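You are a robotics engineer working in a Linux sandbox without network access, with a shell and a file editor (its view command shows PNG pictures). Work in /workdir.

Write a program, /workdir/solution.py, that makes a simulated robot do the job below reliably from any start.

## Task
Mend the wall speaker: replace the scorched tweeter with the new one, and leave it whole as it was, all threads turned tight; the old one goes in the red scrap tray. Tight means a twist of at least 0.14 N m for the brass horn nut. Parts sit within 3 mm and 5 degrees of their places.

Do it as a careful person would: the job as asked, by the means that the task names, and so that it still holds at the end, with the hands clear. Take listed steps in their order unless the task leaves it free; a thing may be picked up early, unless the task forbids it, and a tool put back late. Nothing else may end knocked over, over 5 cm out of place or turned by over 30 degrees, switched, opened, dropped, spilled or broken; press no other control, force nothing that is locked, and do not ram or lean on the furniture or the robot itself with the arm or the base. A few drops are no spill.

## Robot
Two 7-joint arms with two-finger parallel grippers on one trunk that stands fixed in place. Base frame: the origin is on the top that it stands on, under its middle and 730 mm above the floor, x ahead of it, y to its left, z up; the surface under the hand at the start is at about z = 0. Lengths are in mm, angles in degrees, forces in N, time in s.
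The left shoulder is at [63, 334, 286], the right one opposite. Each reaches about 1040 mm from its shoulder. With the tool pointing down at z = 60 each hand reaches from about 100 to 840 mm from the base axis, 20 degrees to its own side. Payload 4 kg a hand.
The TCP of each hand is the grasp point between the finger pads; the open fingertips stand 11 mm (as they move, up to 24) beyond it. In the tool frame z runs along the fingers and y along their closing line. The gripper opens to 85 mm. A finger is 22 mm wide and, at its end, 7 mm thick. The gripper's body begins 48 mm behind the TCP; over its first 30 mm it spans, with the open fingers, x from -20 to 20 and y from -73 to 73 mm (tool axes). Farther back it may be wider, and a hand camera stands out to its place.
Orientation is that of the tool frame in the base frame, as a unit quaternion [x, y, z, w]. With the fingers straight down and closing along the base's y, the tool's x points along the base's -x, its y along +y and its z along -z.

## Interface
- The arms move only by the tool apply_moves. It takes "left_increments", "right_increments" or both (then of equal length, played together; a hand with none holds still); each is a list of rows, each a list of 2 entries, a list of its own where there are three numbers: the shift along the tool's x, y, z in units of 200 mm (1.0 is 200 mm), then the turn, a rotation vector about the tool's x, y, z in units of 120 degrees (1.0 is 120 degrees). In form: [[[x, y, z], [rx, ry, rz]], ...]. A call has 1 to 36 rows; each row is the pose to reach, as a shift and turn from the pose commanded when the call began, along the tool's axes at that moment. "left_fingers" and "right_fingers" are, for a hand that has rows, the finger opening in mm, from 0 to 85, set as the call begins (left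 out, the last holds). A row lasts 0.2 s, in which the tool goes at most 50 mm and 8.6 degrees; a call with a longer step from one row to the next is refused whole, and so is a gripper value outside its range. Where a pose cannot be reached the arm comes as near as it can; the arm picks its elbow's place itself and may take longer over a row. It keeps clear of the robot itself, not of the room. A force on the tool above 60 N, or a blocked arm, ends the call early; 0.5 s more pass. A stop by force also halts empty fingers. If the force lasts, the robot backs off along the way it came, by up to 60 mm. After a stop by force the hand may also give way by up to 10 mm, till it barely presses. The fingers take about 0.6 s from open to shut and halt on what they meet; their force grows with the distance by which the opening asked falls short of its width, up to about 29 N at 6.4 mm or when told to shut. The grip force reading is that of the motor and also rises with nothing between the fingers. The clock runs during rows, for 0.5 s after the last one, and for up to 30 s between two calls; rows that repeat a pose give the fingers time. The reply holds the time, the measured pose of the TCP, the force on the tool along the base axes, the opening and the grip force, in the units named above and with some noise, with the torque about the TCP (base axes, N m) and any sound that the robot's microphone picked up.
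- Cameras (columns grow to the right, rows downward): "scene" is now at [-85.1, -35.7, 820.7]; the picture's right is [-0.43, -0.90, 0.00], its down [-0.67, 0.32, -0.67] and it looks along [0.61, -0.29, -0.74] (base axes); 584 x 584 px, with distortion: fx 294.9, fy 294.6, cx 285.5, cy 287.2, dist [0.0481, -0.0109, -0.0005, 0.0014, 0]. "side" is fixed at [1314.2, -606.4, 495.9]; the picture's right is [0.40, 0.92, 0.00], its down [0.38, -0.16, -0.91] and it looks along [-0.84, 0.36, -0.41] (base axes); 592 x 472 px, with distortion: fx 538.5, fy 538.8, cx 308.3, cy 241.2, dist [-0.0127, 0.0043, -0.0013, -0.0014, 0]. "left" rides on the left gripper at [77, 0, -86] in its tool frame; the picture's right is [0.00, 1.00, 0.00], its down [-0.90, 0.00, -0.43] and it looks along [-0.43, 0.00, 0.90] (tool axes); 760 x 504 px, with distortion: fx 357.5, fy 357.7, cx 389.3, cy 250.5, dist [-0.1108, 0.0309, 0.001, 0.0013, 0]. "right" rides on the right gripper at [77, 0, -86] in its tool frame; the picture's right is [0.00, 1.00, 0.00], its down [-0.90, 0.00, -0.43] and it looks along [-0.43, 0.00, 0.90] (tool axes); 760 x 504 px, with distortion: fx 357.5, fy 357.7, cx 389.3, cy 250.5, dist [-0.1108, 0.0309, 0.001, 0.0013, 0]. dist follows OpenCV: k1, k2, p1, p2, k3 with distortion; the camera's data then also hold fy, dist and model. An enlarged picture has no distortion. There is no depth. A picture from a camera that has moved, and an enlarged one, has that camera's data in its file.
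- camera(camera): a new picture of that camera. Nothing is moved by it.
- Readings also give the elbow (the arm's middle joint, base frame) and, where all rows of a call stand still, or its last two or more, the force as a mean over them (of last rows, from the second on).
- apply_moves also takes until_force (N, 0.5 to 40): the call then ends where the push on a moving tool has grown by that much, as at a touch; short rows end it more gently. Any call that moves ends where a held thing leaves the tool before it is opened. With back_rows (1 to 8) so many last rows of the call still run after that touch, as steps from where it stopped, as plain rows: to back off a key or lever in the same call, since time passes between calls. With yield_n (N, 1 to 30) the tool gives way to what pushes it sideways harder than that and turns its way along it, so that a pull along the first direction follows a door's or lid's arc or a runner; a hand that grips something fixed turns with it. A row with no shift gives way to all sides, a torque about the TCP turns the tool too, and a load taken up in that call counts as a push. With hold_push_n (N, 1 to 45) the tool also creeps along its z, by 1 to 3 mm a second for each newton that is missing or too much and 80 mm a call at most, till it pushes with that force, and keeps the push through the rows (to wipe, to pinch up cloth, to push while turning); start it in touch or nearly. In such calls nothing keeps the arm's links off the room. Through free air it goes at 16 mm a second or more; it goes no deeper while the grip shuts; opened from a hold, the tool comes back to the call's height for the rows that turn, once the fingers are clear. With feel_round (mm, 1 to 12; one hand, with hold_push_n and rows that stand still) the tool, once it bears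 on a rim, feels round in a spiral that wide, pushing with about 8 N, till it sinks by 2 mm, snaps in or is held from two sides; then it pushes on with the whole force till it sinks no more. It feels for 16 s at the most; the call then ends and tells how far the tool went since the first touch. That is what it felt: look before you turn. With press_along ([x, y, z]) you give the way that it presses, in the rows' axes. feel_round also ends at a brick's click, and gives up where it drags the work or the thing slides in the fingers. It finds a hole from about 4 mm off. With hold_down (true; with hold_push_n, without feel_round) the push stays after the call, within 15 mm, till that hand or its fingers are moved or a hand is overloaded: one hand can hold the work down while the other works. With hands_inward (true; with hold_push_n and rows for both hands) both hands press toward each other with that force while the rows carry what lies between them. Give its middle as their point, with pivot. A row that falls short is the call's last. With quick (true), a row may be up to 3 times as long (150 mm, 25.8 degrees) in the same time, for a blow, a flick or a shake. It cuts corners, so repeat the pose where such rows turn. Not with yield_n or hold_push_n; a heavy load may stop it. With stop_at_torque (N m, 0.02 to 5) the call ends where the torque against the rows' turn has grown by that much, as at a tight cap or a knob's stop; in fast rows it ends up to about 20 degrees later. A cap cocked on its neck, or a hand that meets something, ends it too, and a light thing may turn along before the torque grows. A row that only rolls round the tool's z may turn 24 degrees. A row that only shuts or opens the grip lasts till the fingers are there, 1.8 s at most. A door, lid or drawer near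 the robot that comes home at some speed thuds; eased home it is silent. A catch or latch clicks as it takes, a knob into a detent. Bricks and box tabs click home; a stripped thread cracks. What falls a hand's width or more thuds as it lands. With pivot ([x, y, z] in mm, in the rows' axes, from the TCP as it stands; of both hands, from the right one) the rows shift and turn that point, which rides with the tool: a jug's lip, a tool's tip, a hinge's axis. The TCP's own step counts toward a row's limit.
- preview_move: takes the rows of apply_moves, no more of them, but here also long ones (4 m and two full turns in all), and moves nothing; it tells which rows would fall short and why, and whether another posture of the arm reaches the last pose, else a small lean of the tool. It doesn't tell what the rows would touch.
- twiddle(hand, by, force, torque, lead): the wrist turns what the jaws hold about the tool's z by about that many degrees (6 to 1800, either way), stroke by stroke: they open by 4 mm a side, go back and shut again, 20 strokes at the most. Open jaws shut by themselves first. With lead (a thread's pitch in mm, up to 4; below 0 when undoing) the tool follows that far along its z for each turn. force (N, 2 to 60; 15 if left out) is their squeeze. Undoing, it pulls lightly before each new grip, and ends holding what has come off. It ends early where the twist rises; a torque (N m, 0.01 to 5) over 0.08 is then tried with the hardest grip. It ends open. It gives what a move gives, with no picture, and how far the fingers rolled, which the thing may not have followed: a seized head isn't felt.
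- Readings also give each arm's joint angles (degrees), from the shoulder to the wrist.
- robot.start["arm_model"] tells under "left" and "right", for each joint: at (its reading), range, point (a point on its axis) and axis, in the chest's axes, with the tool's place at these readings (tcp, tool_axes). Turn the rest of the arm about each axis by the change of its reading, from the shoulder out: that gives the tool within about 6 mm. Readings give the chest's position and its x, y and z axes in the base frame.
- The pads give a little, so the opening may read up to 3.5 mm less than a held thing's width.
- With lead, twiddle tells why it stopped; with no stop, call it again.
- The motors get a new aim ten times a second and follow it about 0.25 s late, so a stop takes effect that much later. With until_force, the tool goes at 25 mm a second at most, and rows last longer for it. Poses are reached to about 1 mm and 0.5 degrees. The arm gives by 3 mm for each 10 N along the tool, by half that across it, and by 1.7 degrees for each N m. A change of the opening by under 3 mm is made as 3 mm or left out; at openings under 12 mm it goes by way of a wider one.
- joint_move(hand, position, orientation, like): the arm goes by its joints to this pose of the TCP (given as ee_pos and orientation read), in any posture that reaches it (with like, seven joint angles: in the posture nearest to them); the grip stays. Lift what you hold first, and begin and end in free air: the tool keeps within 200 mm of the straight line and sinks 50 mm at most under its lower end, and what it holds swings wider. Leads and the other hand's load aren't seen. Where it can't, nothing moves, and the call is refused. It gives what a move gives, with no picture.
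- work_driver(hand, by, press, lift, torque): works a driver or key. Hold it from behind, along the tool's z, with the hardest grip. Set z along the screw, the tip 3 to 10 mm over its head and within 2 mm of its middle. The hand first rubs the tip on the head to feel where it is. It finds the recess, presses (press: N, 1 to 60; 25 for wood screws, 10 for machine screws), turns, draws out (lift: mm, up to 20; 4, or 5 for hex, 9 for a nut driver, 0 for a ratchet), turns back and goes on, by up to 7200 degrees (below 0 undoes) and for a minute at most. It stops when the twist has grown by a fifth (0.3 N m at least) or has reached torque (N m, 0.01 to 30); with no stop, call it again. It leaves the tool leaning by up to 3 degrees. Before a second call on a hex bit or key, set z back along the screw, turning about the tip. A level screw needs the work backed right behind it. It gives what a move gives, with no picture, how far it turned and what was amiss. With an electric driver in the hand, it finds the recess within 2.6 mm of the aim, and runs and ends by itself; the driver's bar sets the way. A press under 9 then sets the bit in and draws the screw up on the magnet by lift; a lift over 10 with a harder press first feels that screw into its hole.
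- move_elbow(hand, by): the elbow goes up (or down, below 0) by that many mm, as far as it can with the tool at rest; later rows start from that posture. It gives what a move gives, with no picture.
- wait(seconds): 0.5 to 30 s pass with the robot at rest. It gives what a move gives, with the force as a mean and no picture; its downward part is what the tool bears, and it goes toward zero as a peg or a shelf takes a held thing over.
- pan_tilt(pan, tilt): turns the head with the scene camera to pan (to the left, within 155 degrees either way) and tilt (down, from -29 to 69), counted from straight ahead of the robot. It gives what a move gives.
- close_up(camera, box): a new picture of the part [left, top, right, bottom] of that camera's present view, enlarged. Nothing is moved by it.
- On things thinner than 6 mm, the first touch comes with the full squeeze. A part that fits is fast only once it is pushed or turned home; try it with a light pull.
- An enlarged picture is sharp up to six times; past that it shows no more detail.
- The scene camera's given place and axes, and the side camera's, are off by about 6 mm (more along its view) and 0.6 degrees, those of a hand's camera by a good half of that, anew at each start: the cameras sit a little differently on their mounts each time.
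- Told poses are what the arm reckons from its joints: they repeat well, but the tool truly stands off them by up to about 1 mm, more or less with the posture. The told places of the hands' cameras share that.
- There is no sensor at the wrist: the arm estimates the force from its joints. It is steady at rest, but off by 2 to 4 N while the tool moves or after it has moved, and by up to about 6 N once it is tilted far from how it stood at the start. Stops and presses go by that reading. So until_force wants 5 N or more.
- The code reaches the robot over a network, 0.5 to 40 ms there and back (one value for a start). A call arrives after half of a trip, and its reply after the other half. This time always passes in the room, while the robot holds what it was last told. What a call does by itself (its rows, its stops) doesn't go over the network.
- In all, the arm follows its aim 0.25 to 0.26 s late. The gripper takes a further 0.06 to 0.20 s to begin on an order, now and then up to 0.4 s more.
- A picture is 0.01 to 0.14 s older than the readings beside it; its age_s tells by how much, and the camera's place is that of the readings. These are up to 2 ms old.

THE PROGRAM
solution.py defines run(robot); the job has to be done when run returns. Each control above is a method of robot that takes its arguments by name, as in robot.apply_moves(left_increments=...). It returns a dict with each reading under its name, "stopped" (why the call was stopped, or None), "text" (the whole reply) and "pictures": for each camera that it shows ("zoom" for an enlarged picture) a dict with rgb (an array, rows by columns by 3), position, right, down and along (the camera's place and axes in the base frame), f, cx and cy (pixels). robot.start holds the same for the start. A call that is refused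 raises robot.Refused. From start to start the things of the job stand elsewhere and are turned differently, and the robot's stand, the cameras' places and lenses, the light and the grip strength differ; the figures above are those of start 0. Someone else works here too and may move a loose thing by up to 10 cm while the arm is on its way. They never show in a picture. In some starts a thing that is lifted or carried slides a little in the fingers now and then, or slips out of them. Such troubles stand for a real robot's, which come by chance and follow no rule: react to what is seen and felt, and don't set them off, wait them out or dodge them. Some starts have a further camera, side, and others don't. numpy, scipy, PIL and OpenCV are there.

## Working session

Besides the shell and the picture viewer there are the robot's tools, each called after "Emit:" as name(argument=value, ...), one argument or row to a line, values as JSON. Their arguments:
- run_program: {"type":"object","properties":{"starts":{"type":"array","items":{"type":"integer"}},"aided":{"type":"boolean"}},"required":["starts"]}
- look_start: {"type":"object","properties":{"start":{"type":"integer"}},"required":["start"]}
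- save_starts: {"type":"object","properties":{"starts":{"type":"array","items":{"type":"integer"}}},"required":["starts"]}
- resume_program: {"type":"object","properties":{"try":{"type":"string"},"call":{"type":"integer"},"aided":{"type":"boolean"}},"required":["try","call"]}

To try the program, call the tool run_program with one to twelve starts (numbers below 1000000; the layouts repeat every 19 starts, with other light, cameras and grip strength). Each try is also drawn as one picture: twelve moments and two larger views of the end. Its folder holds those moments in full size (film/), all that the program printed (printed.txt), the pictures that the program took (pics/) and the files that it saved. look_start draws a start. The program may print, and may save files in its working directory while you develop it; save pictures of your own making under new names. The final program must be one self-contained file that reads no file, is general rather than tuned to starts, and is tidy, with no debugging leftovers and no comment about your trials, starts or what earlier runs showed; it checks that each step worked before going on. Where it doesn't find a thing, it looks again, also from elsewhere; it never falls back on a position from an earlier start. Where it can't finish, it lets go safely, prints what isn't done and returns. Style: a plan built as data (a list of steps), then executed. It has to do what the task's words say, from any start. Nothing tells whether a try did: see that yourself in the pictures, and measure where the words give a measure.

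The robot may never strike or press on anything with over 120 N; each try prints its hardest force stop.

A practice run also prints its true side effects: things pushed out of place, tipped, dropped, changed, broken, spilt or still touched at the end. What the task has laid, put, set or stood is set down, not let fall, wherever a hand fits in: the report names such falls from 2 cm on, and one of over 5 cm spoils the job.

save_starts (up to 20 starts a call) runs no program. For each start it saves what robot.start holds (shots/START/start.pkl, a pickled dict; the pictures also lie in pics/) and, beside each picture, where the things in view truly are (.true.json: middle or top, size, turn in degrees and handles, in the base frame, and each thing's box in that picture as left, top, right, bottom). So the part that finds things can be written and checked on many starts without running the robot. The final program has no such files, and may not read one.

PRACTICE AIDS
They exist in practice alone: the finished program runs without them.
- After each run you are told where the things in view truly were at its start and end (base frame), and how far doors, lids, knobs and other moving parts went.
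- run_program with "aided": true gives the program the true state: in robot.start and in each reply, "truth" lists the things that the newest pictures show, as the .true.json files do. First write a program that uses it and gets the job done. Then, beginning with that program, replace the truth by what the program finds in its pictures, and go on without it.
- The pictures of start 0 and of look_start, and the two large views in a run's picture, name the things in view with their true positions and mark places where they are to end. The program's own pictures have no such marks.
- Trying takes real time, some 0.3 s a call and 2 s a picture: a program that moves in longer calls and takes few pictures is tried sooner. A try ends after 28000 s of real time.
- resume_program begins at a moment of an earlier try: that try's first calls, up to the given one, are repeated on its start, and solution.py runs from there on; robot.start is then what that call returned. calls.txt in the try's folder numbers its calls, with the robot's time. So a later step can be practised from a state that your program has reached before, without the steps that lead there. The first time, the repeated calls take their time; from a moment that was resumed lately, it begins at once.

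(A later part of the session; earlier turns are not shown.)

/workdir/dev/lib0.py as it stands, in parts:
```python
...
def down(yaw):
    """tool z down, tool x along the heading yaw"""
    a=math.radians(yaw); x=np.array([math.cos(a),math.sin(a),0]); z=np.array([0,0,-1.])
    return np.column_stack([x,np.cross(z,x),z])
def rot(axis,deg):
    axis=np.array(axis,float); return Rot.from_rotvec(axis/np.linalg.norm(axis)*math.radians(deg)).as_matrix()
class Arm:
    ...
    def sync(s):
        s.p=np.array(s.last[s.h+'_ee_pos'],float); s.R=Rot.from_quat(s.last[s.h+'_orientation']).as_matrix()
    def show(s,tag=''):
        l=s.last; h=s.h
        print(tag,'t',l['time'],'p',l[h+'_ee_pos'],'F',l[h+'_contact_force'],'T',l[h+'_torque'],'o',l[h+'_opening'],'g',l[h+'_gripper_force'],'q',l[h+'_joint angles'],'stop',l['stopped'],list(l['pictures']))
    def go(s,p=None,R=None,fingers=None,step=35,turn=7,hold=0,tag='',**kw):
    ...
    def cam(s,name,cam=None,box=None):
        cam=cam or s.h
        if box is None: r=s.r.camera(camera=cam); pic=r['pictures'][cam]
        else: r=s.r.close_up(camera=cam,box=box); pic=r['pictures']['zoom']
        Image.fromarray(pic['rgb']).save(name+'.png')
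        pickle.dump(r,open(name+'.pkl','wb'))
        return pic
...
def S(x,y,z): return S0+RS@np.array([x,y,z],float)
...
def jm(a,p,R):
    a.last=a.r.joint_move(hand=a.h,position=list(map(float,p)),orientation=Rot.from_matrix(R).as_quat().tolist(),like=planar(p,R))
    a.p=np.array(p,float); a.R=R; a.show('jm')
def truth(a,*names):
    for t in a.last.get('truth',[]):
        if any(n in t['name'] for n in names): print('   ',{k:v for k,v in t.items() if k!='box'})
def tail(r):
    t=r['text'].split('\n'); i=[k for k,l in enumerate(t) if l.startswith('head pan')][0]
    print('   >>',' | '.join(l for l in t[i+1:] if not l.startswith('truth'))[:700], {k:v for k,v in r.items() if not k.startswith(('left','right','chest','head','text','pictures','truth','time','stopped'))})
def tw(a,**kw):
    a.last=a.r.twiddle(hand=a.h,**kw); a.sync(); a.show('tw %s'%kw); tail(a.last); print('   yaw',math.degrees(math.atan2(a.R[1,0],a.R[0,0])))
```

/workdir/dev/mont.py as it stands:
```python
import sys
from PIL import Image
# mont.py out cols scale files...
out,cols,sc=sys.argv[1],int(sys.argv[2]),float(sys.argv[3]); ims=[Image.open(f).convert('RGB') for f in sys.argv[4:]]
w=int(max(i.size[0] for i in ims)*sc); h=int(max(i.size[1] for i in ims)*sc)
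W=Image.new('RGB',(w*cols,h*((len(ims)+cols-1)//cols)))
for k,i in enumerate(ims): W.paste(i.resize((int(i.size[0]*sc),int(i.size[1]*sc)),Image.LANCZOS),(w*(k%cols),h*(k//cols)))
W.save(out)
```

Emit:
resume_program(
  try="003_start0",
  call=26,
  aided=true,
)

```text
start 0: the program ran to its end; ended at 149 s after 11 calls; force stops 0; side effects: none; picture: runs/004_start0/film.png
truly, at the start (base frame, mm): new tweeter middle [801.0, -387.0, 29.0], turned 81.0 degrees; tweeter spacer ring middle [615.0, -406.0, 88.0], turned 135.0 degrees; horn plate middle [615.0, -406.0, 90.0], turned 135.0 degrees; brass horn nut middle [649.0, -372.0, 110.0], turned 135.0 degrees; brass horn nut middle [581.0, -440.0, 110.0], turned 135.0 degrees; tweeter guard middle [615.0, -406.0, 98.0], turned 135.0 degrees; scorched tweeter middle [615.0, -406.0, 73.0], turned 135.0 degrees; horn scrap top [408.0, -271.0, 14.0], turned 135.0 degrees; speaker leaflet middle [466.0, -595.0, 173.0], turned 135.0 degrees; repair work board middle [581.0, -479.0, 20.0], turned 135.0 degrees; red scrap tray middle [408.0, -271.0, 25.0], turned 135.0 degrees; wall speaker middle [663.0, -454.0, 61.0], turned 135.0 degrees
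truly, at the end (base frame, mm): new tweeter middle [801.0, -387.0, 29.0], turned 81.0 degrees; tweeter spacer ring middle [615.0, -406.0, 88.0], turned 135.0 degrees; horn plate middle [615.0, -406.0, 90.0], turned 135.0 degrees; brass horn nut middle [649.0, -372.0, 113.0], turned 134.0 degrees; brass horn nut middle [581.0, -440.0, 110.0], turned 135.0 degrees; tweeter guard middle [594.0, -244.0, 47.0], turned 135.0 degrees; scorched tweeter middle [615.0, -406.0, 73.0], turned 135.0 degrees; horn scrap top [408.0, -271.0, 14.0], turned 135.0 degrees; wall speaker middle [663.0, -454.0, 61.0], turned 135.0 degrees; repair work board middle [581.0, -479.0, 20.0], turned 135.0 degrees; speaker leaflet middle [466.0, -595.0, 173.0], turned 135.0 degrees; red scrap tray middle [408.0, -271.0, 25.0], turned 135.0 degrees
 t 36.0 p [648.8, -371.6, 159.6] F [0.9, -0.4, -1.0] T [0.02, 0.01, 0.2] o 33.6 g 0.1 q [-4.8, 45.0, -1.7, 66.3, 1.7, 68.6, 47.6] stop None []
 t 36.9 p [648.6, -372.4, 134.1] F [0.5, -0.5, -1.1] T [-0.06, -0.09, 0.1] o 33.6 g 0.0 q [-5.0, 46.3, -1.8, 68.7, 1.8, 64.8, 47.6] stop None []
grip t 38.0 p [647.9, -372.1, 134.0] F [-0.3, 0.0, -1.1] T [0.02, -0.1, 0.02] o 21.6 g 28.5 q [-5.0, 46.3, -1.8, 68.9, 1.8, 64.6, 47.6] stop None []
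tw {'by': -360, 'force': 30, 'lead': -1.0} t 78.3 p [648.1, -371.8, 134.7] F [0.5, 0.5, -1.6] T [0.08, -0.09, 0.18] o 32.4 g 0.0 q [-6.4, 46.3, -4.9, 68.8, 4.5, 64.7, 45.6] stop None []
   >> fingers rolled: -360.0 | strokes: 4 {'fingers rolled': -360.0, 'strokes': 4}
   yaw 44.66576997045115
    {'name': 'brass horn nut', 'centre': [649.0, -372.0, 111.0], 'size': [22.0, 22.0, 23.0], 'yaw': 135.0, 'tilt': 0, 'foot_top_z': [99.0, 122.0]}
    {'name': 'brass horn nut', 'centre': [581.0, -440.0, 110.0], 'size': [22.0, 22.0, 23.0], 'yaw': 135.0, 'tilt': 0, 'foot_top_z': [98.0, 121.0]}
tw {'by': -720, 'force': 20, 'lead': -1.0} t 149.3 p [648.6, -371.0, 137.2] F [-0.1, 0.0, -0.8] T [-0.15, -0.01, 0.09] o 32.4 g 0.0 q [-7.1, 46.3, -7.2, 68.7, 7.0, 65.0, 43.9] stop None []
   >> fingers rolled: -720.0 | strokes: 6 {'fingers rolled': -720.0, 'strokes': 6}
   yaw 44.66104758622534
    {'name': 'brass horn nut', 'centre': [649.0, -372.0, 113.0], 'size': [22.0, 22.0, 23.0], 'yaw': 134.0, 'tilt': 0, 'foot_top_z': [101.0, 124.0]}
    {'name': 'brass horn nut', 'centre': [581.0, -440.0, 110.0], 'size': [22.0, 22.0, 23.0], 'yaw': 135.0, 'tilt': 0, 'foot_top_z': [98.0, 121.0]}
```

```bash
cd /workdir; tail -3 runs/004_start0/calls.txt; cat > dev/t1.py <<'E'
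import time
def run(robot):
    a=Arm(robot)
    for i in range(3):
        t=time.time(); tw(a,by=-1800,force=20,lead=-1.0); print('real',time.time()-t); a.cam('b%d'%i); truth(a,'nut')
        if a.last['right_opening']<25: break
    a.go(a.p+[0,0,10]); a.cam('b5'); truth(a,'nut');a.cam('b5z',box=[280,200,500,346])
E
cat dev/lib0.py dev/t1.py > solution.py
```

```text
35 78.3 s camera
36 149.3 s twiddle
37 149.4 s camera
```

Emit:
resume_program(
  try="004_start0",
  call=37,
  aided=true,
)

```text
start 0: the program ran to its end; ended at 258 s after 7 calls; force stops 0; side effects: horn nut0 is still touched; picture: runs/005_start0/film.png
truly, at the start (base frame, mm): new tweeter middle [801.0, -387.0, 29.0], turned 81.0 degrees; tweeter spacer ring middle [615.0, -406.0, 88.0], turned 135.0 degrees; horn plate middle [615.0, -406.0, 90.0], turned 135.0 degrees; brass horn nut middle [649.0, -372.0, 110.0], turned 135.0 degrees; brass horn nut middle [581.0, -440.0, 110.0], turned 135.0 degrees; tweeter guard middle [615.0, -406.0, 98.0], turned 135.0 degrees; scorched tweeter middle [615.0, -406.0, 73.0], turned 135.0 degrees; horn scrap top [408.0, -271.0, 14.0], turned 135.0 degrees; speaker leaflet middle [466.0, -595.0, 173.0], turned 135.0 degrees; repair work board middle [581.0, -479.0, 20.0], turned 135.0 degrees; red scrap tray middle [408.0, -271.0, 25.0], turned 135.0 degrees; wall speaker middle [663.0, -454.0, 61.0], turned 135.0 degrees
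truly, at the end (base frame, mm): new tweeter middle [801.0, -387.0, 29.0], turned 81.0 degrees; tweeter spacer ring middle [615.0, -406.0, 88.0], turned 135.0 degrees; horn plate middle [615.0, -406.0, 90.0], turned 135.0 degrees; brass horn nut middle [648.0, -373.0, 131.0], turned -98.0 degrees; brass horn nut middle [581.0, -440.0, 110.0], turned 135.0 degrees; tweeter guard middle [594.0, -244.0, 47.0], turned 135.0 degrees; scorched tweeter middle [615.0, -406.0, 73.0], turned 135.0 degrees; horn scrap top [408.0, -271.0, 14.0], turned 135.0 degrees; wall speaker middle [663.0, -454.0, 61.0], turned 135.0 degrees; repair work board middle [581.0, -479.0, 20.0], turned 135.0 degrees; speaker leaflet middle [466.0, -595.0, 173.0], turned 135.0 degrees; red scrap tray middle [408.0, -271.0, 25.0], turned 135.0 degrees
tw {'by': -1800, 'force': 20, 'lead': -1.0} t 222.8 p [649.2, -371.5, 139.9] F [0.3, -0.3, -1.4] T [-0.02, -0.11, 0.1] o 32.4 g 0.0 q [-22.0, 51.5, -39.0, 68.1, 32.0, 69.9, 158.8] stop None []
   >> fingers rolled: -850.0 | strokes: 6 {'fingers rolled': -850.0, 'strokes': 6}
   yaw 175.18655490974118
real 41.96350717544556
    {'name': 'brass horn nut', 'centre': [649.0, -372.0, 115.0], 'size': [22.0, 22.0, 23.0], 'yaw': -97.0, 'tilt': 0, 'foot_top_z': [104.0, 127.0]}
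    {'name': 'brass horn nut', 'centre': [581.0, -440.0, 110.0], 'size': [22.0, 22.0, 23.0], 'yaw': 135.0, 'tilt': 0, 'foot_top_z': [98.0, 121.0]}
tw {'by': -1800, 'force': 20, 'lead': -1.0} t 257.1 p [648.2, -372.0, 145.7] F [0.2, 0.6, -1.1] T [0.01, -0.08, -0.01] o 21.6 g 28.6 q [-22.5, 51.2, -39.6, 67.9, 31.7, 70.4, 159.2] stop it has come off its thread and is still held []
   >> fingers rolled: -360.0 | strokes: 3 | stopped: it has come off its thread and is still held {'fingers rolled': -360.0, 'strokes': 3}
   yaw 175.18305614845778
real 19.012420177459717
    {'name': 'brass horn nut', 'centre': [648.0, -373.0, 121.0], 'size': [22.0, 22.0, 23.0], 'yaw': -98.0, 'tilt': 1, 'foot_top_z': [109.0, 133.0]}
    {'name': 'brass horn nut', 'centre': [581.0, -440.0, 110.0], 'size': [22.0, 22.0, 23.0], 'yaw': 135.0, 'tilt': 0, 'foot_top_z': [98.0, 121.0]}
 t 258.1 p [648.3, -371.9, 155.8] F [-0.7, 0.2, -0.7] T [-0.16, -0.19, -0.05] o 21.6 g 28.6 q [-22.5, 50.6, -39.9, 67.1, 31.4, 71.7, 159.5] stop None []
    {'name': 'brass horn nut', 'centre': [648.0, -373.0, 131.0], 'size': [22.0, 22.0, 23.0], 'yaw': -98.0, 'tilt': 1, 'foot_top_z': [119.0, 143.0]}
    {'name': 'brass horn nut', 'centre': [581.0, -440.0, 110.0], 'size': [22.0, 22.0, 23.0], 'yaw': 135.0, 'tilt': 0, 'foot_top_z': [98.0, 121.0]}
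```

```bash
cd /workdir/runs; python3 ../dev/mont.py /tmp/a.png 2 1 004_start0/a0.png 004_start0/a2.png 005_start0/b5.png 005_start0/b5z.png
```

```text
(no output)
```

View /tmp/a.png

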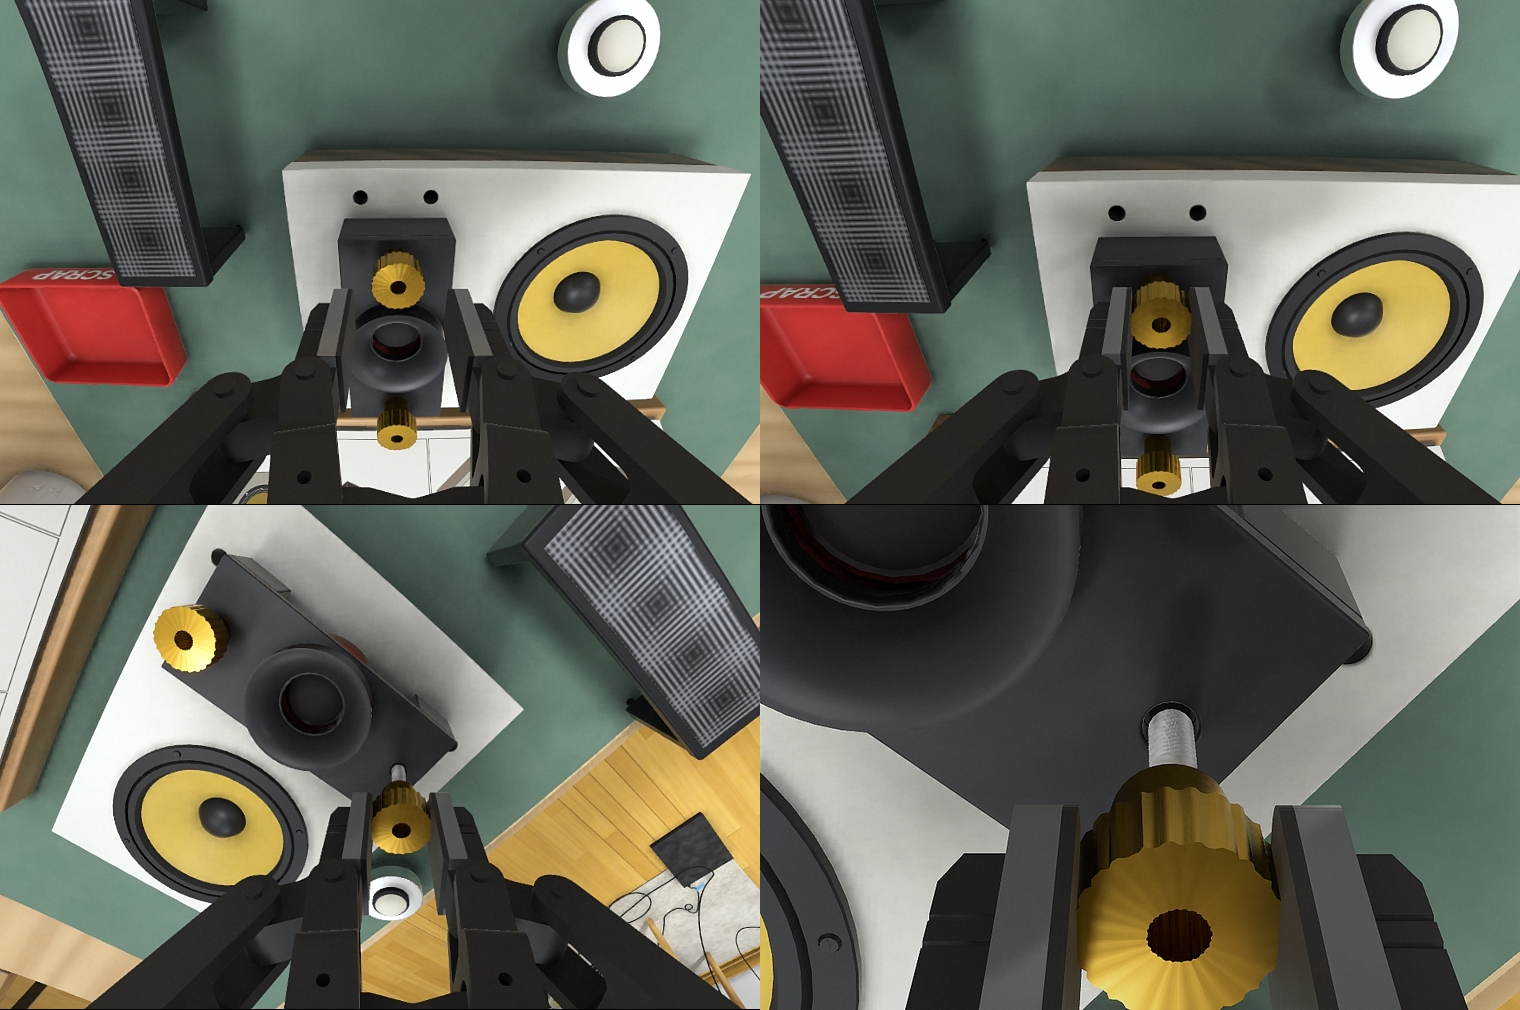

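```bash
cd /workdir; tail -3 runs/005_start0/calls.txt; cat >> dev/lib0.py <<'E'
def roll(a,deg,fingers=None,dz=0,hold=0,step=23.5,tag='roll',**kw):
    """deg: counter-clockwise from above"""
    n=math.ceil(abs(deg)/step)
    rows=[[[0,0,-dz*min(k,n)/n/200],[0,0,-deg*min(k,n)/n/120]] for k in range(1,n+1+hold)]
    A={a.h+'_increments':rows}
    if fingers is not None: A[a.h+'_fingers']=fingers
    a.last=a.r.apply_moves(**A,**kw)
    if a.last['stopped'] or 'hold_push_n' in kw: a.sync(); tail(a.last)
    else: a.p=a.p-dz*a.R[:,2]; a.R=a.R@rot([0,0,1],-deg)
    a.show(tag)
E
sed -i "s/print(tag,'t',l\['time'\].*/print(tag,'t',l['time'],'p',np.round(RS.T@(np.array(l[h+'_ee_pos'])-S0),1),'F',l[h+'_contact_force'],'Tz',l[h+'_torque'][2],'o',l[h+'_opening'],'g',l[h+'_gripper_force'],'q',[round(q) for q in l[h+'_joint angles']],'STOP' if l['stopped'] else '')/" dev/lib0.py
cat > dev/t1.py <<'E'
import time
def run(robot):
    a=Arm(robot); D=down(45)
    a.go(S(0,-48,180)); roll(a,-130)
    jm(a,S(60,-130,180),D)
    a.go(S(60,-135,60)); a.go(S(60,-135,40),step=2,until_force=5,tag='down'); a.go(fingers=34); a.go(S(60,-135,80)); a.cam('c0'); a.go(S(60,-135,170))
    a.go(S(0,48,170)); roll(a,-173); a.go(S(0,48,134))
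    t=time.time()
    for i in range(12):
        a.go(fingers=0,tag='grip')
        roll(a,240,dz=0.0)
        p=a.p.copy(); z0=a.last['right_ee_pos'][2]
        a.go(p+[0,0,3],hold=2,tag='pull')
        print('  rise',a.last['right_ee_pos'][2]-z0)
        if a.last['right_contact_force'][2]>-3: break
        a.go(p+[0,0,0.667],tag='back')
        a.go(fingers=32,tag='open')
        roll(a,-240)
    print('real',time.time()-t)
    a.go(a.p+[0,0,20]); a.cam('c1'); truth(a,'nut')
E
cat dev/lib0.py dev/t1.py > solution.py
```

```text
42 258.1 s apply_moves
43 258.1 s camera
44 258.3 s close_up
```

Emit:
resume_program(
  try="005_start0",
  call=44,
  aided=true,
)

```text
start 0: the program ran to its end; ended at 391 s after 71 calls; force stops 0; side effects: horn nut1 is still touched; picture: runs/006_start0/film.png
truly, at the start (base frame, mm): new tweeter middle [801.0, -387.0, 29.0], turned 81.0 degrees; tweeter spacer ring middle [615.0, -406.0, 88.0], turned 135.0 degrees; horn plate middle [615.0, -406.0, 90.0], turned 135.0 degrees; brass horn nut middle [649.0, -372.0, 110.0], turned 135.0 degrees; brass horn nut middle [581.0, -440.0, 110.0], turned 135.0 degrees; tweeter guard middle [615.0, -406.0, 98.0], turned 135.0 degrees; scorched tweeter middle [615.0, -406.0, 73.0], turned 135.0 degrees; horn scrap top [408.0, -271.0, 14.0], turned 135.0 degrees; speaker leaflet middle [466.0, -595.0, 173.0], turned 135.0 degrees; repair work board middle [581.0, -479.0, 20.0], turned 135.0 degrees; red scrap tray middle [408.0, -271.0, 25.0], turned 135.0 degrees; wall speaker middle [663.0, -454.0, 61.0], turned 135.0 degrees
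truly, at the end (base frame, mm): new tweeter middle [801.0, -387.0, 29.0], turned 81.0 degrees; tweeter spacer ring middle [615.0, -406.0, 88.0], turned 135.0 degrees; horn plate middle [615.0, -406.0, 90.0], turned 135.0 degrees; brass horn nut middle [668.0, -269.0, 22.0], turned 131.0 degrees; brass horn nut middle [581.0, -441.0, 138.0], turned 14.0 degrees; tweeter guard middle [589.0, -240.0, 47.0], turned 137.0 degrees; scorched tweeter middle [615.0, -406.0, 73.0], turned 135.0 degrees; horn scrap top [408.0, -271.0, 14.0], turned 135.0 degrees; wall speaker middle [663.0, -455.0, 61.0], turned 135.0 degrees; repair work board middle [582.0, -479.0, 20.0], turned 135.0 degrees; speaker leaflet middle [466.0, -595.0, 173.0], turned 135.0 degrees; red scrap tray middle [408.0, -271.0, 25.0], turned 135.0 degrees
.40e+02] F [-4.6, 2.3, -0.8] Tz 0.03 o 21.1 g 29.1 q [-42, 54, -62, 81, 48, 73, 89] 
open t 356.4 p [ -0.2  47.9 140.1] F [-0.8, 0.6, -1.0] Tz 0.07 o 31.9 g 0.1 q [-42, 54, -62, 81, 48, 73, 89] 
roll t 360.2 p [ -0.4  47.7 140.4] F [0.0, -0.1, -0.6] Tz -0.06 o 31.9 g 0.0 q [22, 54, 69, 84, -51, 77, -78] 
grip t 361.3 p [  0.4  47.6 140.2] F [-2.2, 0.9, -0.4] Tz -0.08 o 21.6 g 28.7 q [22, 54, 69, 84, -51, 77, -78] 
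roll t 365.2 p [ -0.2  47.7 141.2] F [-3.9, 1.3, 1.1] Tz -0.17 o 21.6 g 28.9 q [-42, 54, -62, 81, 48, 73, 89] 
pull t 366.3 p [ -0.3  47.8 141.2] F [-2.5, 1.1, -3.5] Tz -0.17 o 21.6 g 29.2 q [-42, 54, -62, 81, 48, 73, 89] 
  rise 0.0
back t 367.1 p [ -0.3  47.8 141.2] F [-3.5, 1.2, -0.2] Tz -0.18 o 21.6 g 28.9 q [-42, 54, -62, 81, 48, 73, 89] 
open t 368.0 p [ -1.1  47.4 141.2] F [0.9, -0.3, -0.5] Tz -0.14 o 32.4 g 0.0 q [-42, 54, -62, 81, 48, 73, 89] 
roll t 371.9 p [ -0.7  47.1 140.1] F [-0.9, -0.4, 0.4] Tz 0.21 o 32.4 g 0.1 q [22, 54, 69, 84, -51, 76, -78] 
grip t 372.8 p [  0.4  47.4 140.1] F [-3.0, 0.5, 0.4] Tz 0.17 o 19.9 g 29.1 q [22, 54, 68, 84, -51, 76, -78] 
roll t 376.6 p [-1.000e-01  4.790e+01  1.411e+02] F [-3.8, 1.5, 1.3] Tz -0.06 o 19.9 g 28.6 q [-42, 54, -62, 81, 48, 74, 89] 
pull t 377.7 p [-1.000e-01  4.790e+01  1.411e+02] F [-2.7, 1.5, -3.6] Tz -0.05 o 19.9 g 28.2 q [-42, 54, -62, 81, 48, 74, 89] 
  rise 0.0
back t 378.4 p [-1.000e-01  4.790e+01  1.411e+02] F [-3.7, 1.6, 0.0] Tz -0.05 o 19.9 g 28.7 q [-42, 54, -62, 81, 48, 74, 89] 
open t 379.9 p [-1.000e-01  4.790e+01  1.411e+02] F [0.4, 0.0, -0.3] Tz 0.0 o 32.4 g 0.1 q [-42, 54, -62, 81, 48, 74, 89] 
roll t 383.8 p [ -0.8  47.7 141.2] F [-0.4, -0.3, -0.5] Tz -0.17 o 32.4 g 0.1 q [22, 54, 69, 84, -51, 77, -78] 
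grip t 384.9 p [  0.4  47.7 141.3] F [-2.1, 1.0, 0.3] Tz -0.11 o 21.1 g 28.5 q [22, 54, 69, 84, -51, 77, -78] 
roll t 388.7 p [ -0.6  47.8 141.7] F [-3.0, 2.1, 1.6] Tz -0.03 o 21.1 g 28.7 q [-44, 58, -68, 81, 54, 77, 86] 
pull t 389.8 p [ -0.4  47.9 143.4] F [-0.1, 1.4, -0.9] Tz 0.07 o 21.1 g 28.9 q [-44, 58, -69, 81, 54, 77, 86] 
  rise 1.700000000000017
real 79.43925213813782
 t 390.5 p [ -0.4  47.7 164.7] F [0.2, 0.0, -1.7] Tz -0.14 o 21.1 g 28.7 q [-44, 56, -69, 79, 52, 79, 87] 
    {'name': 'brass horn nut', 'centre': [668.0, -269.0, 22.0], 'size': [22.0, 22.0, 23.0], 'yaw': 131.0, 'tilt': 0, 'foot_top_z': [10.0, 33.0]}
    {'name': 'brass horn nut', 'centre': [581.0, -441.0, 138.0], 'size': [22.0, 22.0, 23.0], 'yaw': 14.0, 'tilt': 0, 'foot_top_z': [127.0, 150.0]}
```

```bash
cd /workdir/runs; head -32 006_start0/printed.txt
```

```text
 t 259.0 p [  0.6 -47.9 179.9] F [-0.1, 0.4, -1.0] Tz -0.2 o 21.6 g 29.3 q [-22, 49, -40, 65, 30, 75, 160] 
roll t 261.1 p [  0.7 -48.1 180.8] F [0.1, -0.9, -0.5] Tz 0.06 o 21.6 g 28.7 q [22, 53, 61, 67, -46, 82, 78] 
jm t 264.6 p [  59.3 -129.8  179.4] F [-0.8, 0.7, -1.8] Tz -0.07 o 21.6 g 28.7 q [5, 46, 0, 59, 0, 74, 39] 
 t 265.9 p [  59.8 -135.9   60.2] F [-0.3, 0.9, -1.8] Tz 0.01 o 21.6 g 28.5 q [5, 54, -1, 67, 0, 59, 39] 
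   >> stopped in row 8 (right hand): the force on the tool changed by as much as was asked; the commanded pose now lies on the row's line, as far along as the tool got {}
down t 268.0 p [  60.2 -134.8   47.7] F [0.0, 0.3, -1.2] Tz 0.1 o 21.6 g 28.9 q [5, 55, -1, 67, 0, 58, 39] STOP
 t 268.9 p [  60.3 -134.8   49. ] F [0.1, -0.2, -0.5] Tz 0.1 o 34.3 g 0.1 q [5, 55, -1, 67, 0, 58, 39] 
 t 269.6 p [  60.6 -134.6   80.1] F [2.1, 0.6, -0.8] Tz 0.03 o 34.3 g 0.1 q [5, 53, -1, 66, 0, 61, 39] 
 t 270.9 p [  60.2 -135.5  170.6] F [0.6, 0.3, -0.5] Tz 0.01 o 34.3 g 0.1 q [5, 48, -1, 59, 1, 73, 39] 
 t 272.6 p [ -0.4  47.6 171.4] F [0.1, 0.1, -1.8] Tz -0.02 o 34.3 g 0.1 q [-13, 37, -2, 80, 1, 63, 56] 
roll t 275.9 p [ -0.9  47.  170.8] F [-0.7, -0.4, 0.0] Tz -0.06 o 34.3 g 0.1 q [23, 53, 72, 82, -50, 81, -78] 
 t 276.8 p [ -0.7  47.5 135.1] F [0.5, 0.6, -0.1] Tz 0.2 o 34.3 g 0.1 q [22, 55, 70, 84, -52, 77, -77] 
grip t 277.7 p [  0.4  47.5 134.9] F [-1.6, 2.1, 0.4] Tz 0.18 o 21.1 g 28.7 q [22, 55, 70, 84, -52, 77, -77] 
roll t 281.4 p [  0.5  47.9 135.7] F [-5.3, 1.6, 0.2] Tz -0.14 o 21.1 g 28.7 q [-43, 56, -65, 82, 51, 74, 87] 
pull t 282.6 p [  0.5  47.9 135.7] F [-3.8, 1.4, -4.8] Tz -0.15 o 21.1 g 28.5 q [-43, 56, -65, 82, 51, 74, 87] 
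  rise 0.0
back t 283.3 p [  0.5  47.9 135.7] F [-4.9, 1.3, -0.6] Tz -0.13 o 21.1 g 29.0 q [-43, 56, -65, 82, 51, 74, 87] 
open t 285.0 p [  0.3  47.8 135.9] F [0.7, 0.0, -0.9] Tz -0.03 o 31.9 g 0.1 q [-43, 56, -65, 81, 51, 74, 88] 
roll t 288.9 p [-1.000e-01  4.680e+01  1.351e+02] F [0.2, 0.0, -1.5] Tz -0.03 o 31.9 g 0.0 q [23, 56, 70, 84, -53, 77, -77] 
grip t 289.8 p [  0.6  47.8 135.1] F [-1.7, 1.3, -1.0] Tz -0.08 o 21.6 g 28.7 q [22, 56, 70, 84, -53, 78, -77] 
roll t 293.6 p [  0.3  47.9 136. ] F [-6.6, 1.7, -0.9] Tz -0.02 o 21.6 g 28.5 q [-43, 56, -65, 81, 51, 75, 87] 
pull t 294.7 p [  0.3  47.9 136. ] F [-4.8, 1.6, -6.3] Tz -0.01 o 21.6 g 28.8 q [-43, 56, -65, 81, 51, 75, 87] 
  rise 0.0
back t 295.4 p [  0.3  47.9 136. ] F [-6.3, 1.5, -0.8] Tz -0.01 o 21.6 g 29.0 q [-43, 56, -65, 81, 51, 75, 87] 
open t 297.2 p [1.000e-01 4.790e+01 1.361e+02] F [-1.5, -0.8, -0.8] Tz 0.02 o 32.4 g 0.0 q [-43, 56, -65, 81, 51, 75, 88] 
roll t 301.2 p [ -0.6  47.2 136.2] F [-0.7, -0.4, -0.4] Tz -0.16 o 32.4 g 0.1 q [22, 54, 69, 84, -52, 76, -77] 
grip t 302.3 p [  0.5  47.6 136.2] F [-2.4, 1.0, 0.1] Tz -0.24 o 19.9 g 28.4 q [22, 54, 68, 84, -51, 76, -78] 
roll t 306.1 p [ -0.2  48.  137.1] F [-3.6, 2.0, 1.2] Tz 0.07 o 19.9 g 28.5 q [-42, 54, -61, 81, 48, 73, 89] 
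pull t 307.2 p [ -0.3  47.9 137.1] F [-2.5, 2.1, -3.7] Tz 0.07 o 19.9 g 29.2 q [-42, 55, -62, 81, 48, 73, 89] 
  rise 0.0
back t 307.9 p [ -0.3  47.9 137.1] F [-3.5, 1.9, 0.1] Tz 0.07 o 19.9 g 29.1 q [-42, 55, -62, 81, 48, 73, 89] 
open t 309.2 p [ -0.4  48.  137.1] F [0.4, 0.1, 0.0] Tz 0.06 o 31.9 g 0.0 q [-42, 54, -61, 81, 48, 73, 89] 
```

```bash
cd /workdir; tail -1 runs/006_start0/calls.txt; sed -i '1a np.set_printoptions(suppress=True)' dev/lib0.py; cat > dev/t1.py <<'E'
import time
def put(a,x,y,z,op):
    a.go(S(x,y,z+8)); a.go(S(x,y,z-5),step=2,until_force=5,tag='down'); a.go(fingers=op); a.go(S(x,y,z+45))
def run(robot):
    a=Arm(robot); D=down(45)
    a.go(S(0,0,200)); jm(a,S(0,0,200),D)
    a.go(S(130,50,200)); put(a,130,50,46,34); a.cam('nutpark'); a.go(S(130,50,200))
    a.go(S(0,0,150),fingers=72); a.cam('p0')
    a.go(S(0,0,108)); a.go(fingers=0,tag='grip'); a.cam('p1')
    a.go(S(0,0,130),step=4,tag='lift'); a.cam('p2'); truth(a,'plate','ring','scor')
    a.go(S(0,0,170)); a.cam('p3'); a.cam('p3s','scene',box=[240,200,340,300])
    a.go(S(0,0,190)); a.go(S(255,-110,190)); put(a,255,-110,48,72); a.cam('p4'); a.go(S(255,-110,190))
    a.go(S(0,0,150),fingers=72); a.cam('r0'); a.cam('r0z',box=[270,130,510,290])
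    a.go(S(0,-70,150)); a.cam('r1'); a.cam('r1z',box=[270,200,510,360]); a.go(S(0,0,150))
    a.go(S(0,0,103)); a.go(fingers=0,tag='grip'); a.cam('r2')
    a.go(S(0,0,130),step=4,tag='lift'); a.cam('r3'); truth(a,'ring','scor')
    a.go(S(0,0,170)); a.go(S(-30,-150,170)); put(a,-30,-150,31,72); a.cam('r4'); a.go(S(-30,-150,170))
    a.go(S(0,0,150),fingers=72); a.cam('t0'); a.cam('t0z',box=[270,130,510,290])
    a.go(S(0,0,93)); a.go(fingers=0,tag='grip'); a.cam('t1')
    a.go(S(0,0,120),step=4,tag='lift'); a.cam('t2'); truth(a,'scor')
    a.go(S(0,0,170)); a.cam('t3s','side',box=[200,190,300,270]); a.go(S(242,51,170)); put(a,242,51,53,66); a.cam('t4'); a.go(S(242,51,170))
    a.go(S(0,0,150),fingers=85); a.cam('h0'); a.cam('h0z',box=[270,130,510,290])
    a.go(S(0,-60,150)); a.cam('h1')
    a.go(S(0,0,220)); a.cam('h2')
E
cat dev/lib0.py dev/t1.py > solution.py
```

```text
115 390.5 s camera
```

Emit:
resume_program(
  try="006_start0",
  call=115,
  aided=true,
)

```text
start 0: the program ran to its end; ended at 462 s after 71 calls; force stops 0; side effects: none; picture: runs/007_start0/film.png
truly, at the start (base frame, mm): new tweeter middle [801.0, -387.0, 29.0], turned 81.0 degrees; tweeter spacer ring middle [615.0, -406.0, 88.0], turned 135.0 degrees; horn plate middle [615.0, -406.0, 90.0], turned 135.0 degrees; brass horn nut middle [649.0, -372.0, 110.0], turned 135.0 degrees; brass horn nut middle [581.0, -440.0, 110.0], turned 135.0 degrees; tweeter guard middle [615.0, -406.0, 98.0], turned 135.0 degrees; scorched tweeter middle [615.0, -406.0, 73.0], turned 135.0 degrees; horn scrap top [408.0, -271.0, 14.0], turned 135.0 degrees; speaker leaflet middle [466.0, -595.0, 173.0], turned 135.0 degrees; repair work board middle [581.0, -479.0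, 20.0], turned 135.0 degrees; red scrap tray middle [408.0, -271.0, 25.0], turned 135.0 degrees; wall speaker middle [663.0, -454.0, 61.0], turned 135.0 degrees
truly, at the end (base frame, mm): new tweeter middle [801.0, -387.0, 29.0], turned 81.0 degrees; tweeter spacer ring middle [743.0, -322.0, 16.0], turned 135.0 degrees; horn plate middle [513.0, -149.0, 30.0], turned 135.0 degrees; brass horn nut middle [668.0, -269.0, 22.0], turned 131.0 degrees; brass horn nut middle [487.0, -350.0, 22.0], turned -53.0 degrees; tweeter guard middle [589.0, -240.0, 47.0], turned 137.0 degrees; scorched tweeter middle [408.0, -271.0, 33.0], turned 135.0 degrees; horn scrap top [408.0, -271.0, 14.0], turned 135.0 degrees; wall speaker middle [663.0, -455.0, 61.0], turned 135.0 degrees; speaker leaflet middle [466.0, -595.0, 173.0], turned 135.0 degrees; repair work board middle [582.0, -479.0, 20.0], turned 135.0 degrees; red scrap tray middle [408.0, -271.0, 25.0], turned 135.0 degrees
, 3, 88, 44] 
 t 435.1 p [ -30.2 -148.7   39.8] F [0.2, 0.3, -1.4] Tz 0.01 o 52.1 g 28.6 q [0, 66, -3, 43, 3, 71, 43] 
   >> stopped in row 7 (right hand): the force on the tool changed by as much as was asked; the commanded pose now lies on the row's line, as far along as the tool got {}
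down t 437.1 p [ -30.3 -149.3   30.7] F [0.2, 1.1, -0.1] Tz -0.18 o 52.1 g 28.9 q [0, 67, -3, 43, 3, 70, 43] STOP
 t 438.2 p [ -30.3 -149.3   30.6] F [0.2, 1.0, -0.3] Tz -0.17 o 72.0 g 0.1 q [0, 67, -3, 43, 3, 70, 43] 
 t 439.2 p [ -29.6 -149.3   76.7] F [0.8, 0.4, 0.0] Tz -0.29 o 72.0 g 0.2 q [0, 64, -3, 41, 3, 75, 43] 
 t 440.5 p [ -28.8 -150.1  169.4] F [0.4, 0.6, -1.3] Tz -0.11 o 72.0 g 0.0 q [0, 61, -3, 31, 3, 88, 44] 
 t 442.0 p [  1.5   0.4 150.3] F [0.0, 0.9, -0.5] Tz -0.02 o 72.0 g 0.1 q [-11, 42, -5, 75, 4, 63, 50] 
 t 443.4 p [ 0.8 -0.3 93.4] F [-0.4, 0.6, 0.0] Tz 0.11 o 72.0 g 0.1 q [-10, 46, -5, 79, 4, 56, 50] 
grip t 445.0 p [ 0.8 -0.2 93.4] F [-0.6, 0.4, -0.2] Tz 0.06 o 51.1 g 28.6 q [-10, 46, -5, 79, 4, 56, 50] 
lift t 447.1 p [  0.4  -0.  121. ] F [0.3, 0.2, -1.9] Tz 0.01 o 51.1 g 28.7 q [-10, 44, -5, 77, 4, 59, 50] 
    {'name': 'scorched tweeter', 'centre': [615.0, -406.0, 100.0], 'size': [52.0, 52.0, 38.0], 'yaw': 135.0, 'tilt': 0, 'foot_top_z': [81.0, 119.0]}
 t 448.2 p [  1.1   0.1 169.4] F [-0.2, 0.3, -2.3] Tz 0.02 o 51.1 g 29.0 q [-11, 40, -5, 74, 4, 66, 50] 
 t 450.5 p [243.3  51.  169.9] F [1.5, 1.0, -1.7] Tz -0.14 o 51.1 g 28.7 q [3, 17, -9, 115, 4, 48, 32] 
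 t 451.8 p [242.6  50.4  60.1] F [-0.5, 1.4, -3.1] Tz 0.03 o 51.1 g 29.2 q [5, 30, -6, 123, 7, 27, 29] 
   >> stopped in row 6 (right hand): the force on the tool changed by as much as was asked; the commanded pose now lies on the row's line, as far along as the tool got {}
down t 453.5 p [242.5  50.5  53.4] F [-0.3, 1.6, -1.1] Tz -0.1 o 51.1 g 28.9 q [5, 31, -6, 123, 7, 26, 28] STOP
 t 454.4 p [242.5  50.5  53.4] F [-0.3, 1.5, -1.1] Tz -0.11 o 66.5 g 0.0 q [5, 31, -6, 123, 7, 26, 28] 
 t 455.3 p [242.   51.   98.2] F [0.0, 0.0, -1.0] Tz -0.12 o 66.5 g 0.1 q [4, 25, -8, 121, 6, 34, 30] 
 t 456.7 p [242.3  51.3 170. ] F [0.3, 0.7, -0.5] Tz -0.06 o 66.5 g 0.1 q [2, 17, -9, 115, 4, 48, 32] 
 t 458.9 p [  0.1   0.8 149.3] F [0.8, -0.2, -1.7] Tz -0.09 o 85.2 g 0.1 q [-11, 42, -6, 75, 4, 63, 50] 
 t 460.3 p [  0.1 -59.2 149.4] F [0.4, 0.9, 0.5] Tz 0.07 o 85.2 g 0.0 q [-6, 47, -6, 65, 5, 69, 46] 
 t 461.6 p [  0.8   0.7 220.4] F [0.0, 0.4, -0.6] Tz 0.02 o 85.2 g 0.0 q [-11, 38, -6, 69, 4, 73, 50]
```

```bash
cd /workdir/runs/007_start0; grep -v '^ t \|>>' printed.txt | head -12; python3 ../../dev/mont.py /tmp/a.png 3 0.85 p0.png p1.png p3.png r0z.png r3.png t0z.png t2.png t3s.png h0.png
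```

```text
jm t 395.4 p [  0.2  -0.2 200. ] F [-0.1, 0.3, -0.7] Tz -0.33 o 21.1 g 28.9 q [-9, 39, -1, 70, 1, 71, 52] 
down t 400.0 p [130.   50.3  47.5] F [0.7, 0.7, -0.5] Tz -0.03 o 21.1 g 28.9 q [-4, 38, -2, 109, 3, 33, 46] STOP
grip t 407.9 p [ -0.1  -0.2 108.5] F [-0.4, -0.8, -0.1] Tz -0.07 o 54.0 g 28.6 q [-10, 45, -3, 78, 2, 58, 51] 
lift t 409.8 p [  0.4   0.1 130.2] F [-0.1, -0.2, -0.9] Tz -0.07 o 54.0 g 28.4 q [-10, 43, -3, 77, 2, 60, 51] 
    {'name': 'tweeter spacer ring', 'centre': [615.0, -406.0, 88.0], 'size': [52.0, 52.0, 11.0], 'yaw': 135.0, 'tilt': 0, 'foot_top_z': [82.0, 93.0]}
    {'name': 'horn plate', 'centre': [614.0, -407.0, 111.0], 'size': [54.0, 118.0, 39.0], 'yaw': 135.0, 'tilt': 0, 'foot_top_z': [92.0, 131.0]}
    {'name': 'scorched tweeter', 'centre': [615.0, -406.0, 73.0], 'size': [52.0, 52.0, 38.0], 'yaw': 135.0, 'tilt': 0, 'foot_top_z': [54.0, 92.0]}
down t 417.4 p [ 254.6 -110.5   48.1] F [1.4, -0.1, 0.1] Tz 0.09 o 54.0 g 28.5 q [19, 43, -4, 97, 4, 41, 20] STOP
grip t 428.7 p [  0.7   1.1 102.8] F [0.0, 0.6, -0.3] Tz -0.17 o 52.1 g 28.9 q [-10, 45, -4, 78, 3, 57, 51] 
lift t 430.8 p [  0.6   1.3 130.8] F [0.6, 0.3, -0.4] Tz -0.03 o 52.1 g 29.4 q [-10, 43, -4, 77, 3, 61, 51] 
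    {'name': 'tweeter spacer ring', 'centre': [615.0, -406.0, 116.0], 'size': [52.0, 52.0, 11.0], 'yaw': 135.0, 'tilt': 0, 'foot_top_z': [110.0, 121.0]}
    {'name': 'scorched tweeter', 'centre': [615.0, -406.0, 73.0], 'size': [52.0, 52.0, 38.0], 'yaw': 135.0, 'tilt': 0, 'foot_top_z': [54.0, 92.0]}
```

View /tmp/a.png

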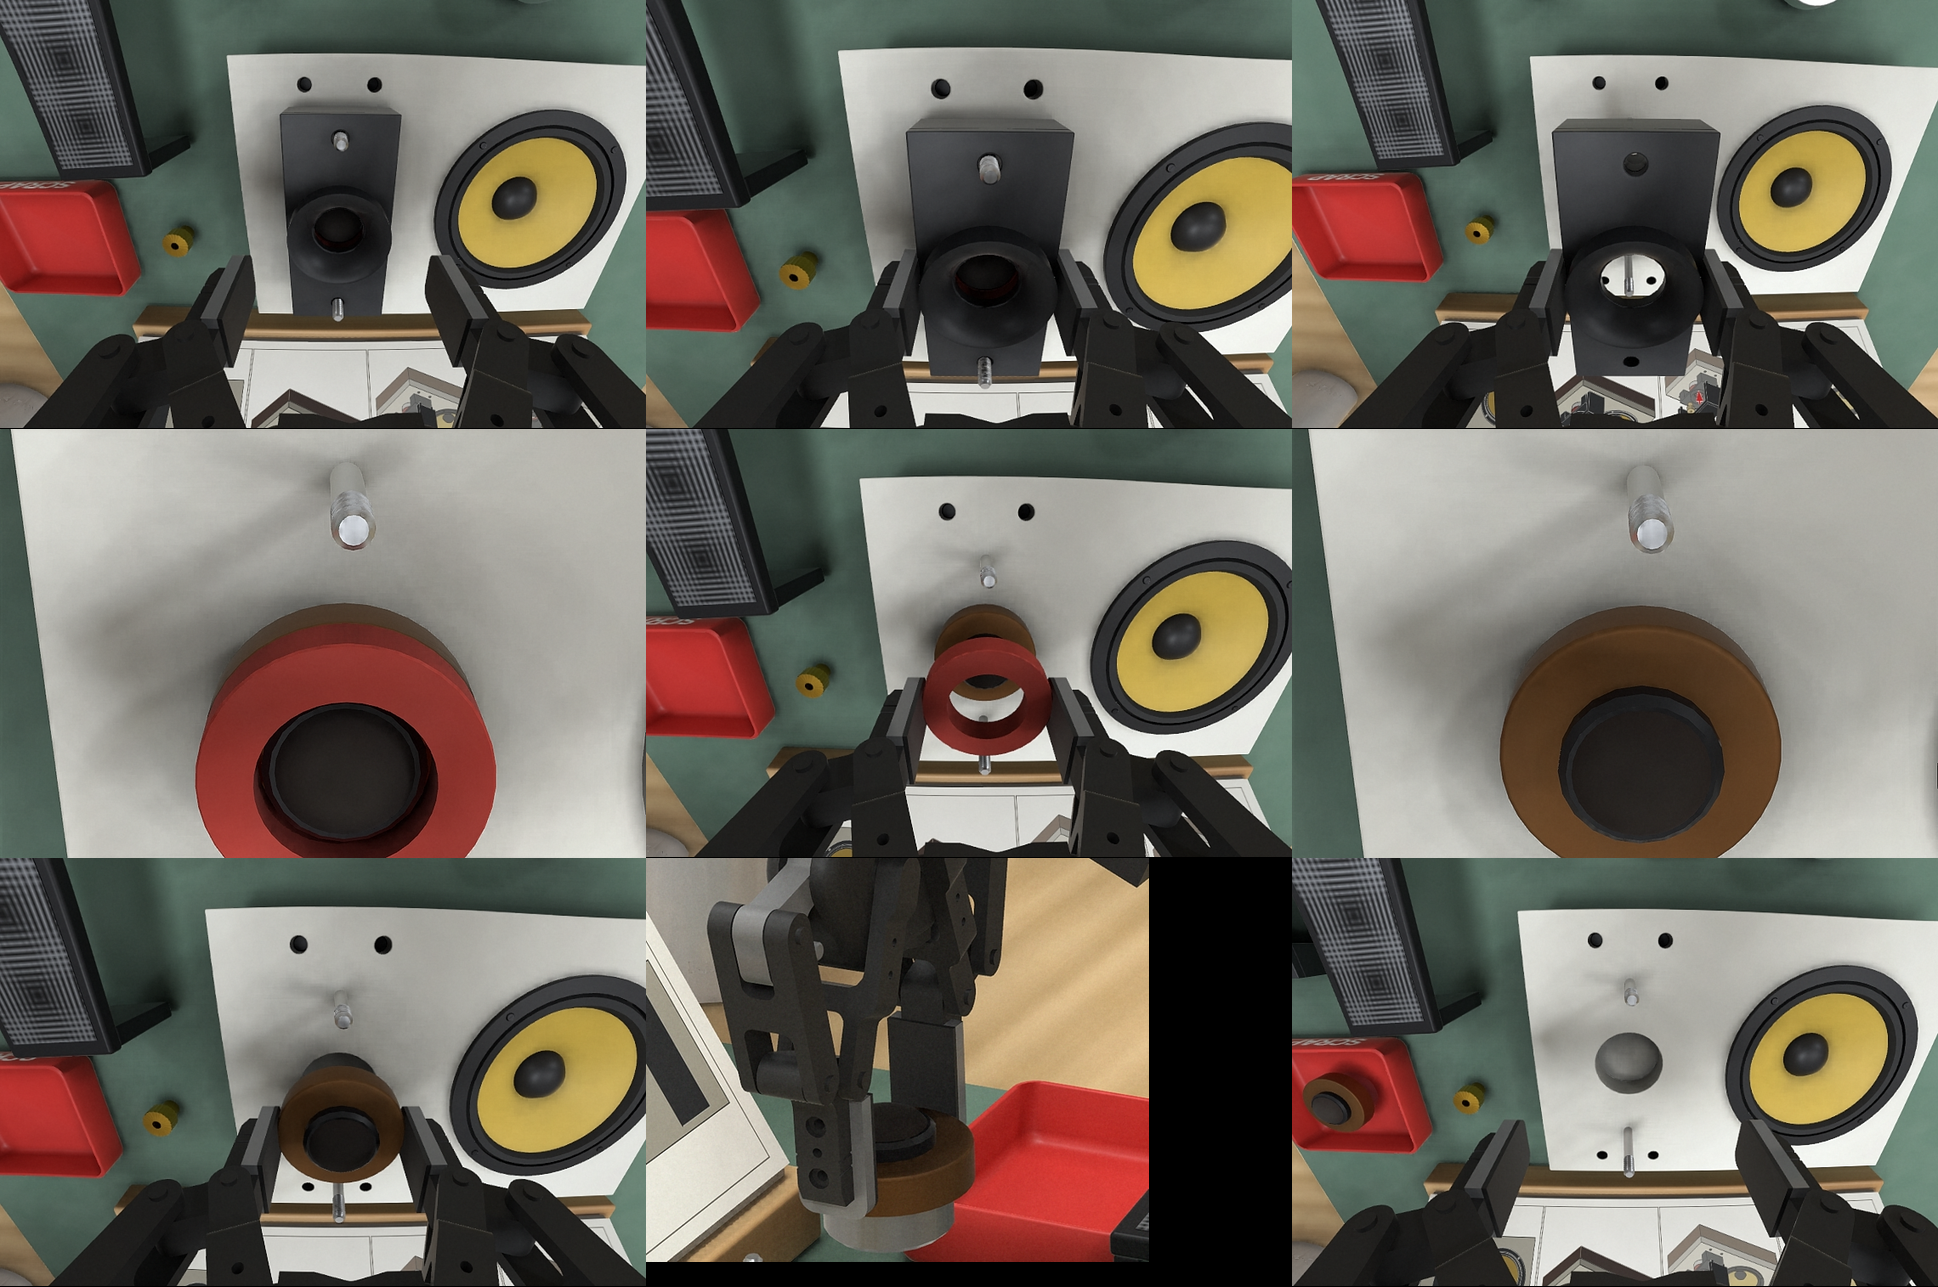

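```bash
cd /workdir; tail -1 runs/007_start0/calls.txt; cat >> dev/lib0.py <<'E'
def meas(a):
    return np.array(a.last['right_ee_pos']),Rot.from_quat(a.last['right_orientation']).as_matrix()
def settle(a,p,R,n=4,tol=0.2):
    for i in range(n):
        mp,mR=meas(a); e=p-mp; w=Rot.from_matrix(R@mR.T).as_rotvec(degrees=True)
        print('    err',np.round(e,2),np.round(w,2))
        if np.linalg.norm(e)<tol and np.linalg.norm(w)<0.2: break
        a.go(a.p+e,Rot.from_rotvec(w,degrees=True).as_matrix()@a.R,tag='s')
E
cat > dev/t1.py <<'E'
import time
def run(robot):
    a=Arm(robot); D=down(45)
    a.go(S(0,0,200),D)
    for i in range(3): a.last=robot.wait(seconds=0.5); a.show('w')
    for i in range(6): a.go(a.p+RS@[0.25,0,0],tag='x+')
    for i in range(6): a.go(a.p+RS@[-0.25,0,0],tag='x-')
    for i in range(4): a.go(a.p+RS@[0,0.25,0],tag='y+')
    for i in range(4): a.go(a.p+RS@[0,-0.25,0],tag='y-')
    a.go(S(0,0,170),D); settle(a,S(0,0,170),D,5)
    for i in range(5): a.go(a.p+RS@[0,0,-4],step=2,tag='z-')
    a.go(S(0,-48,170),D); settle(a,S(0,-48,170),D,5)
E
cat dev/lib0.py dev/t1.py > solution.py
```

```text
186 461.6 s camera
```

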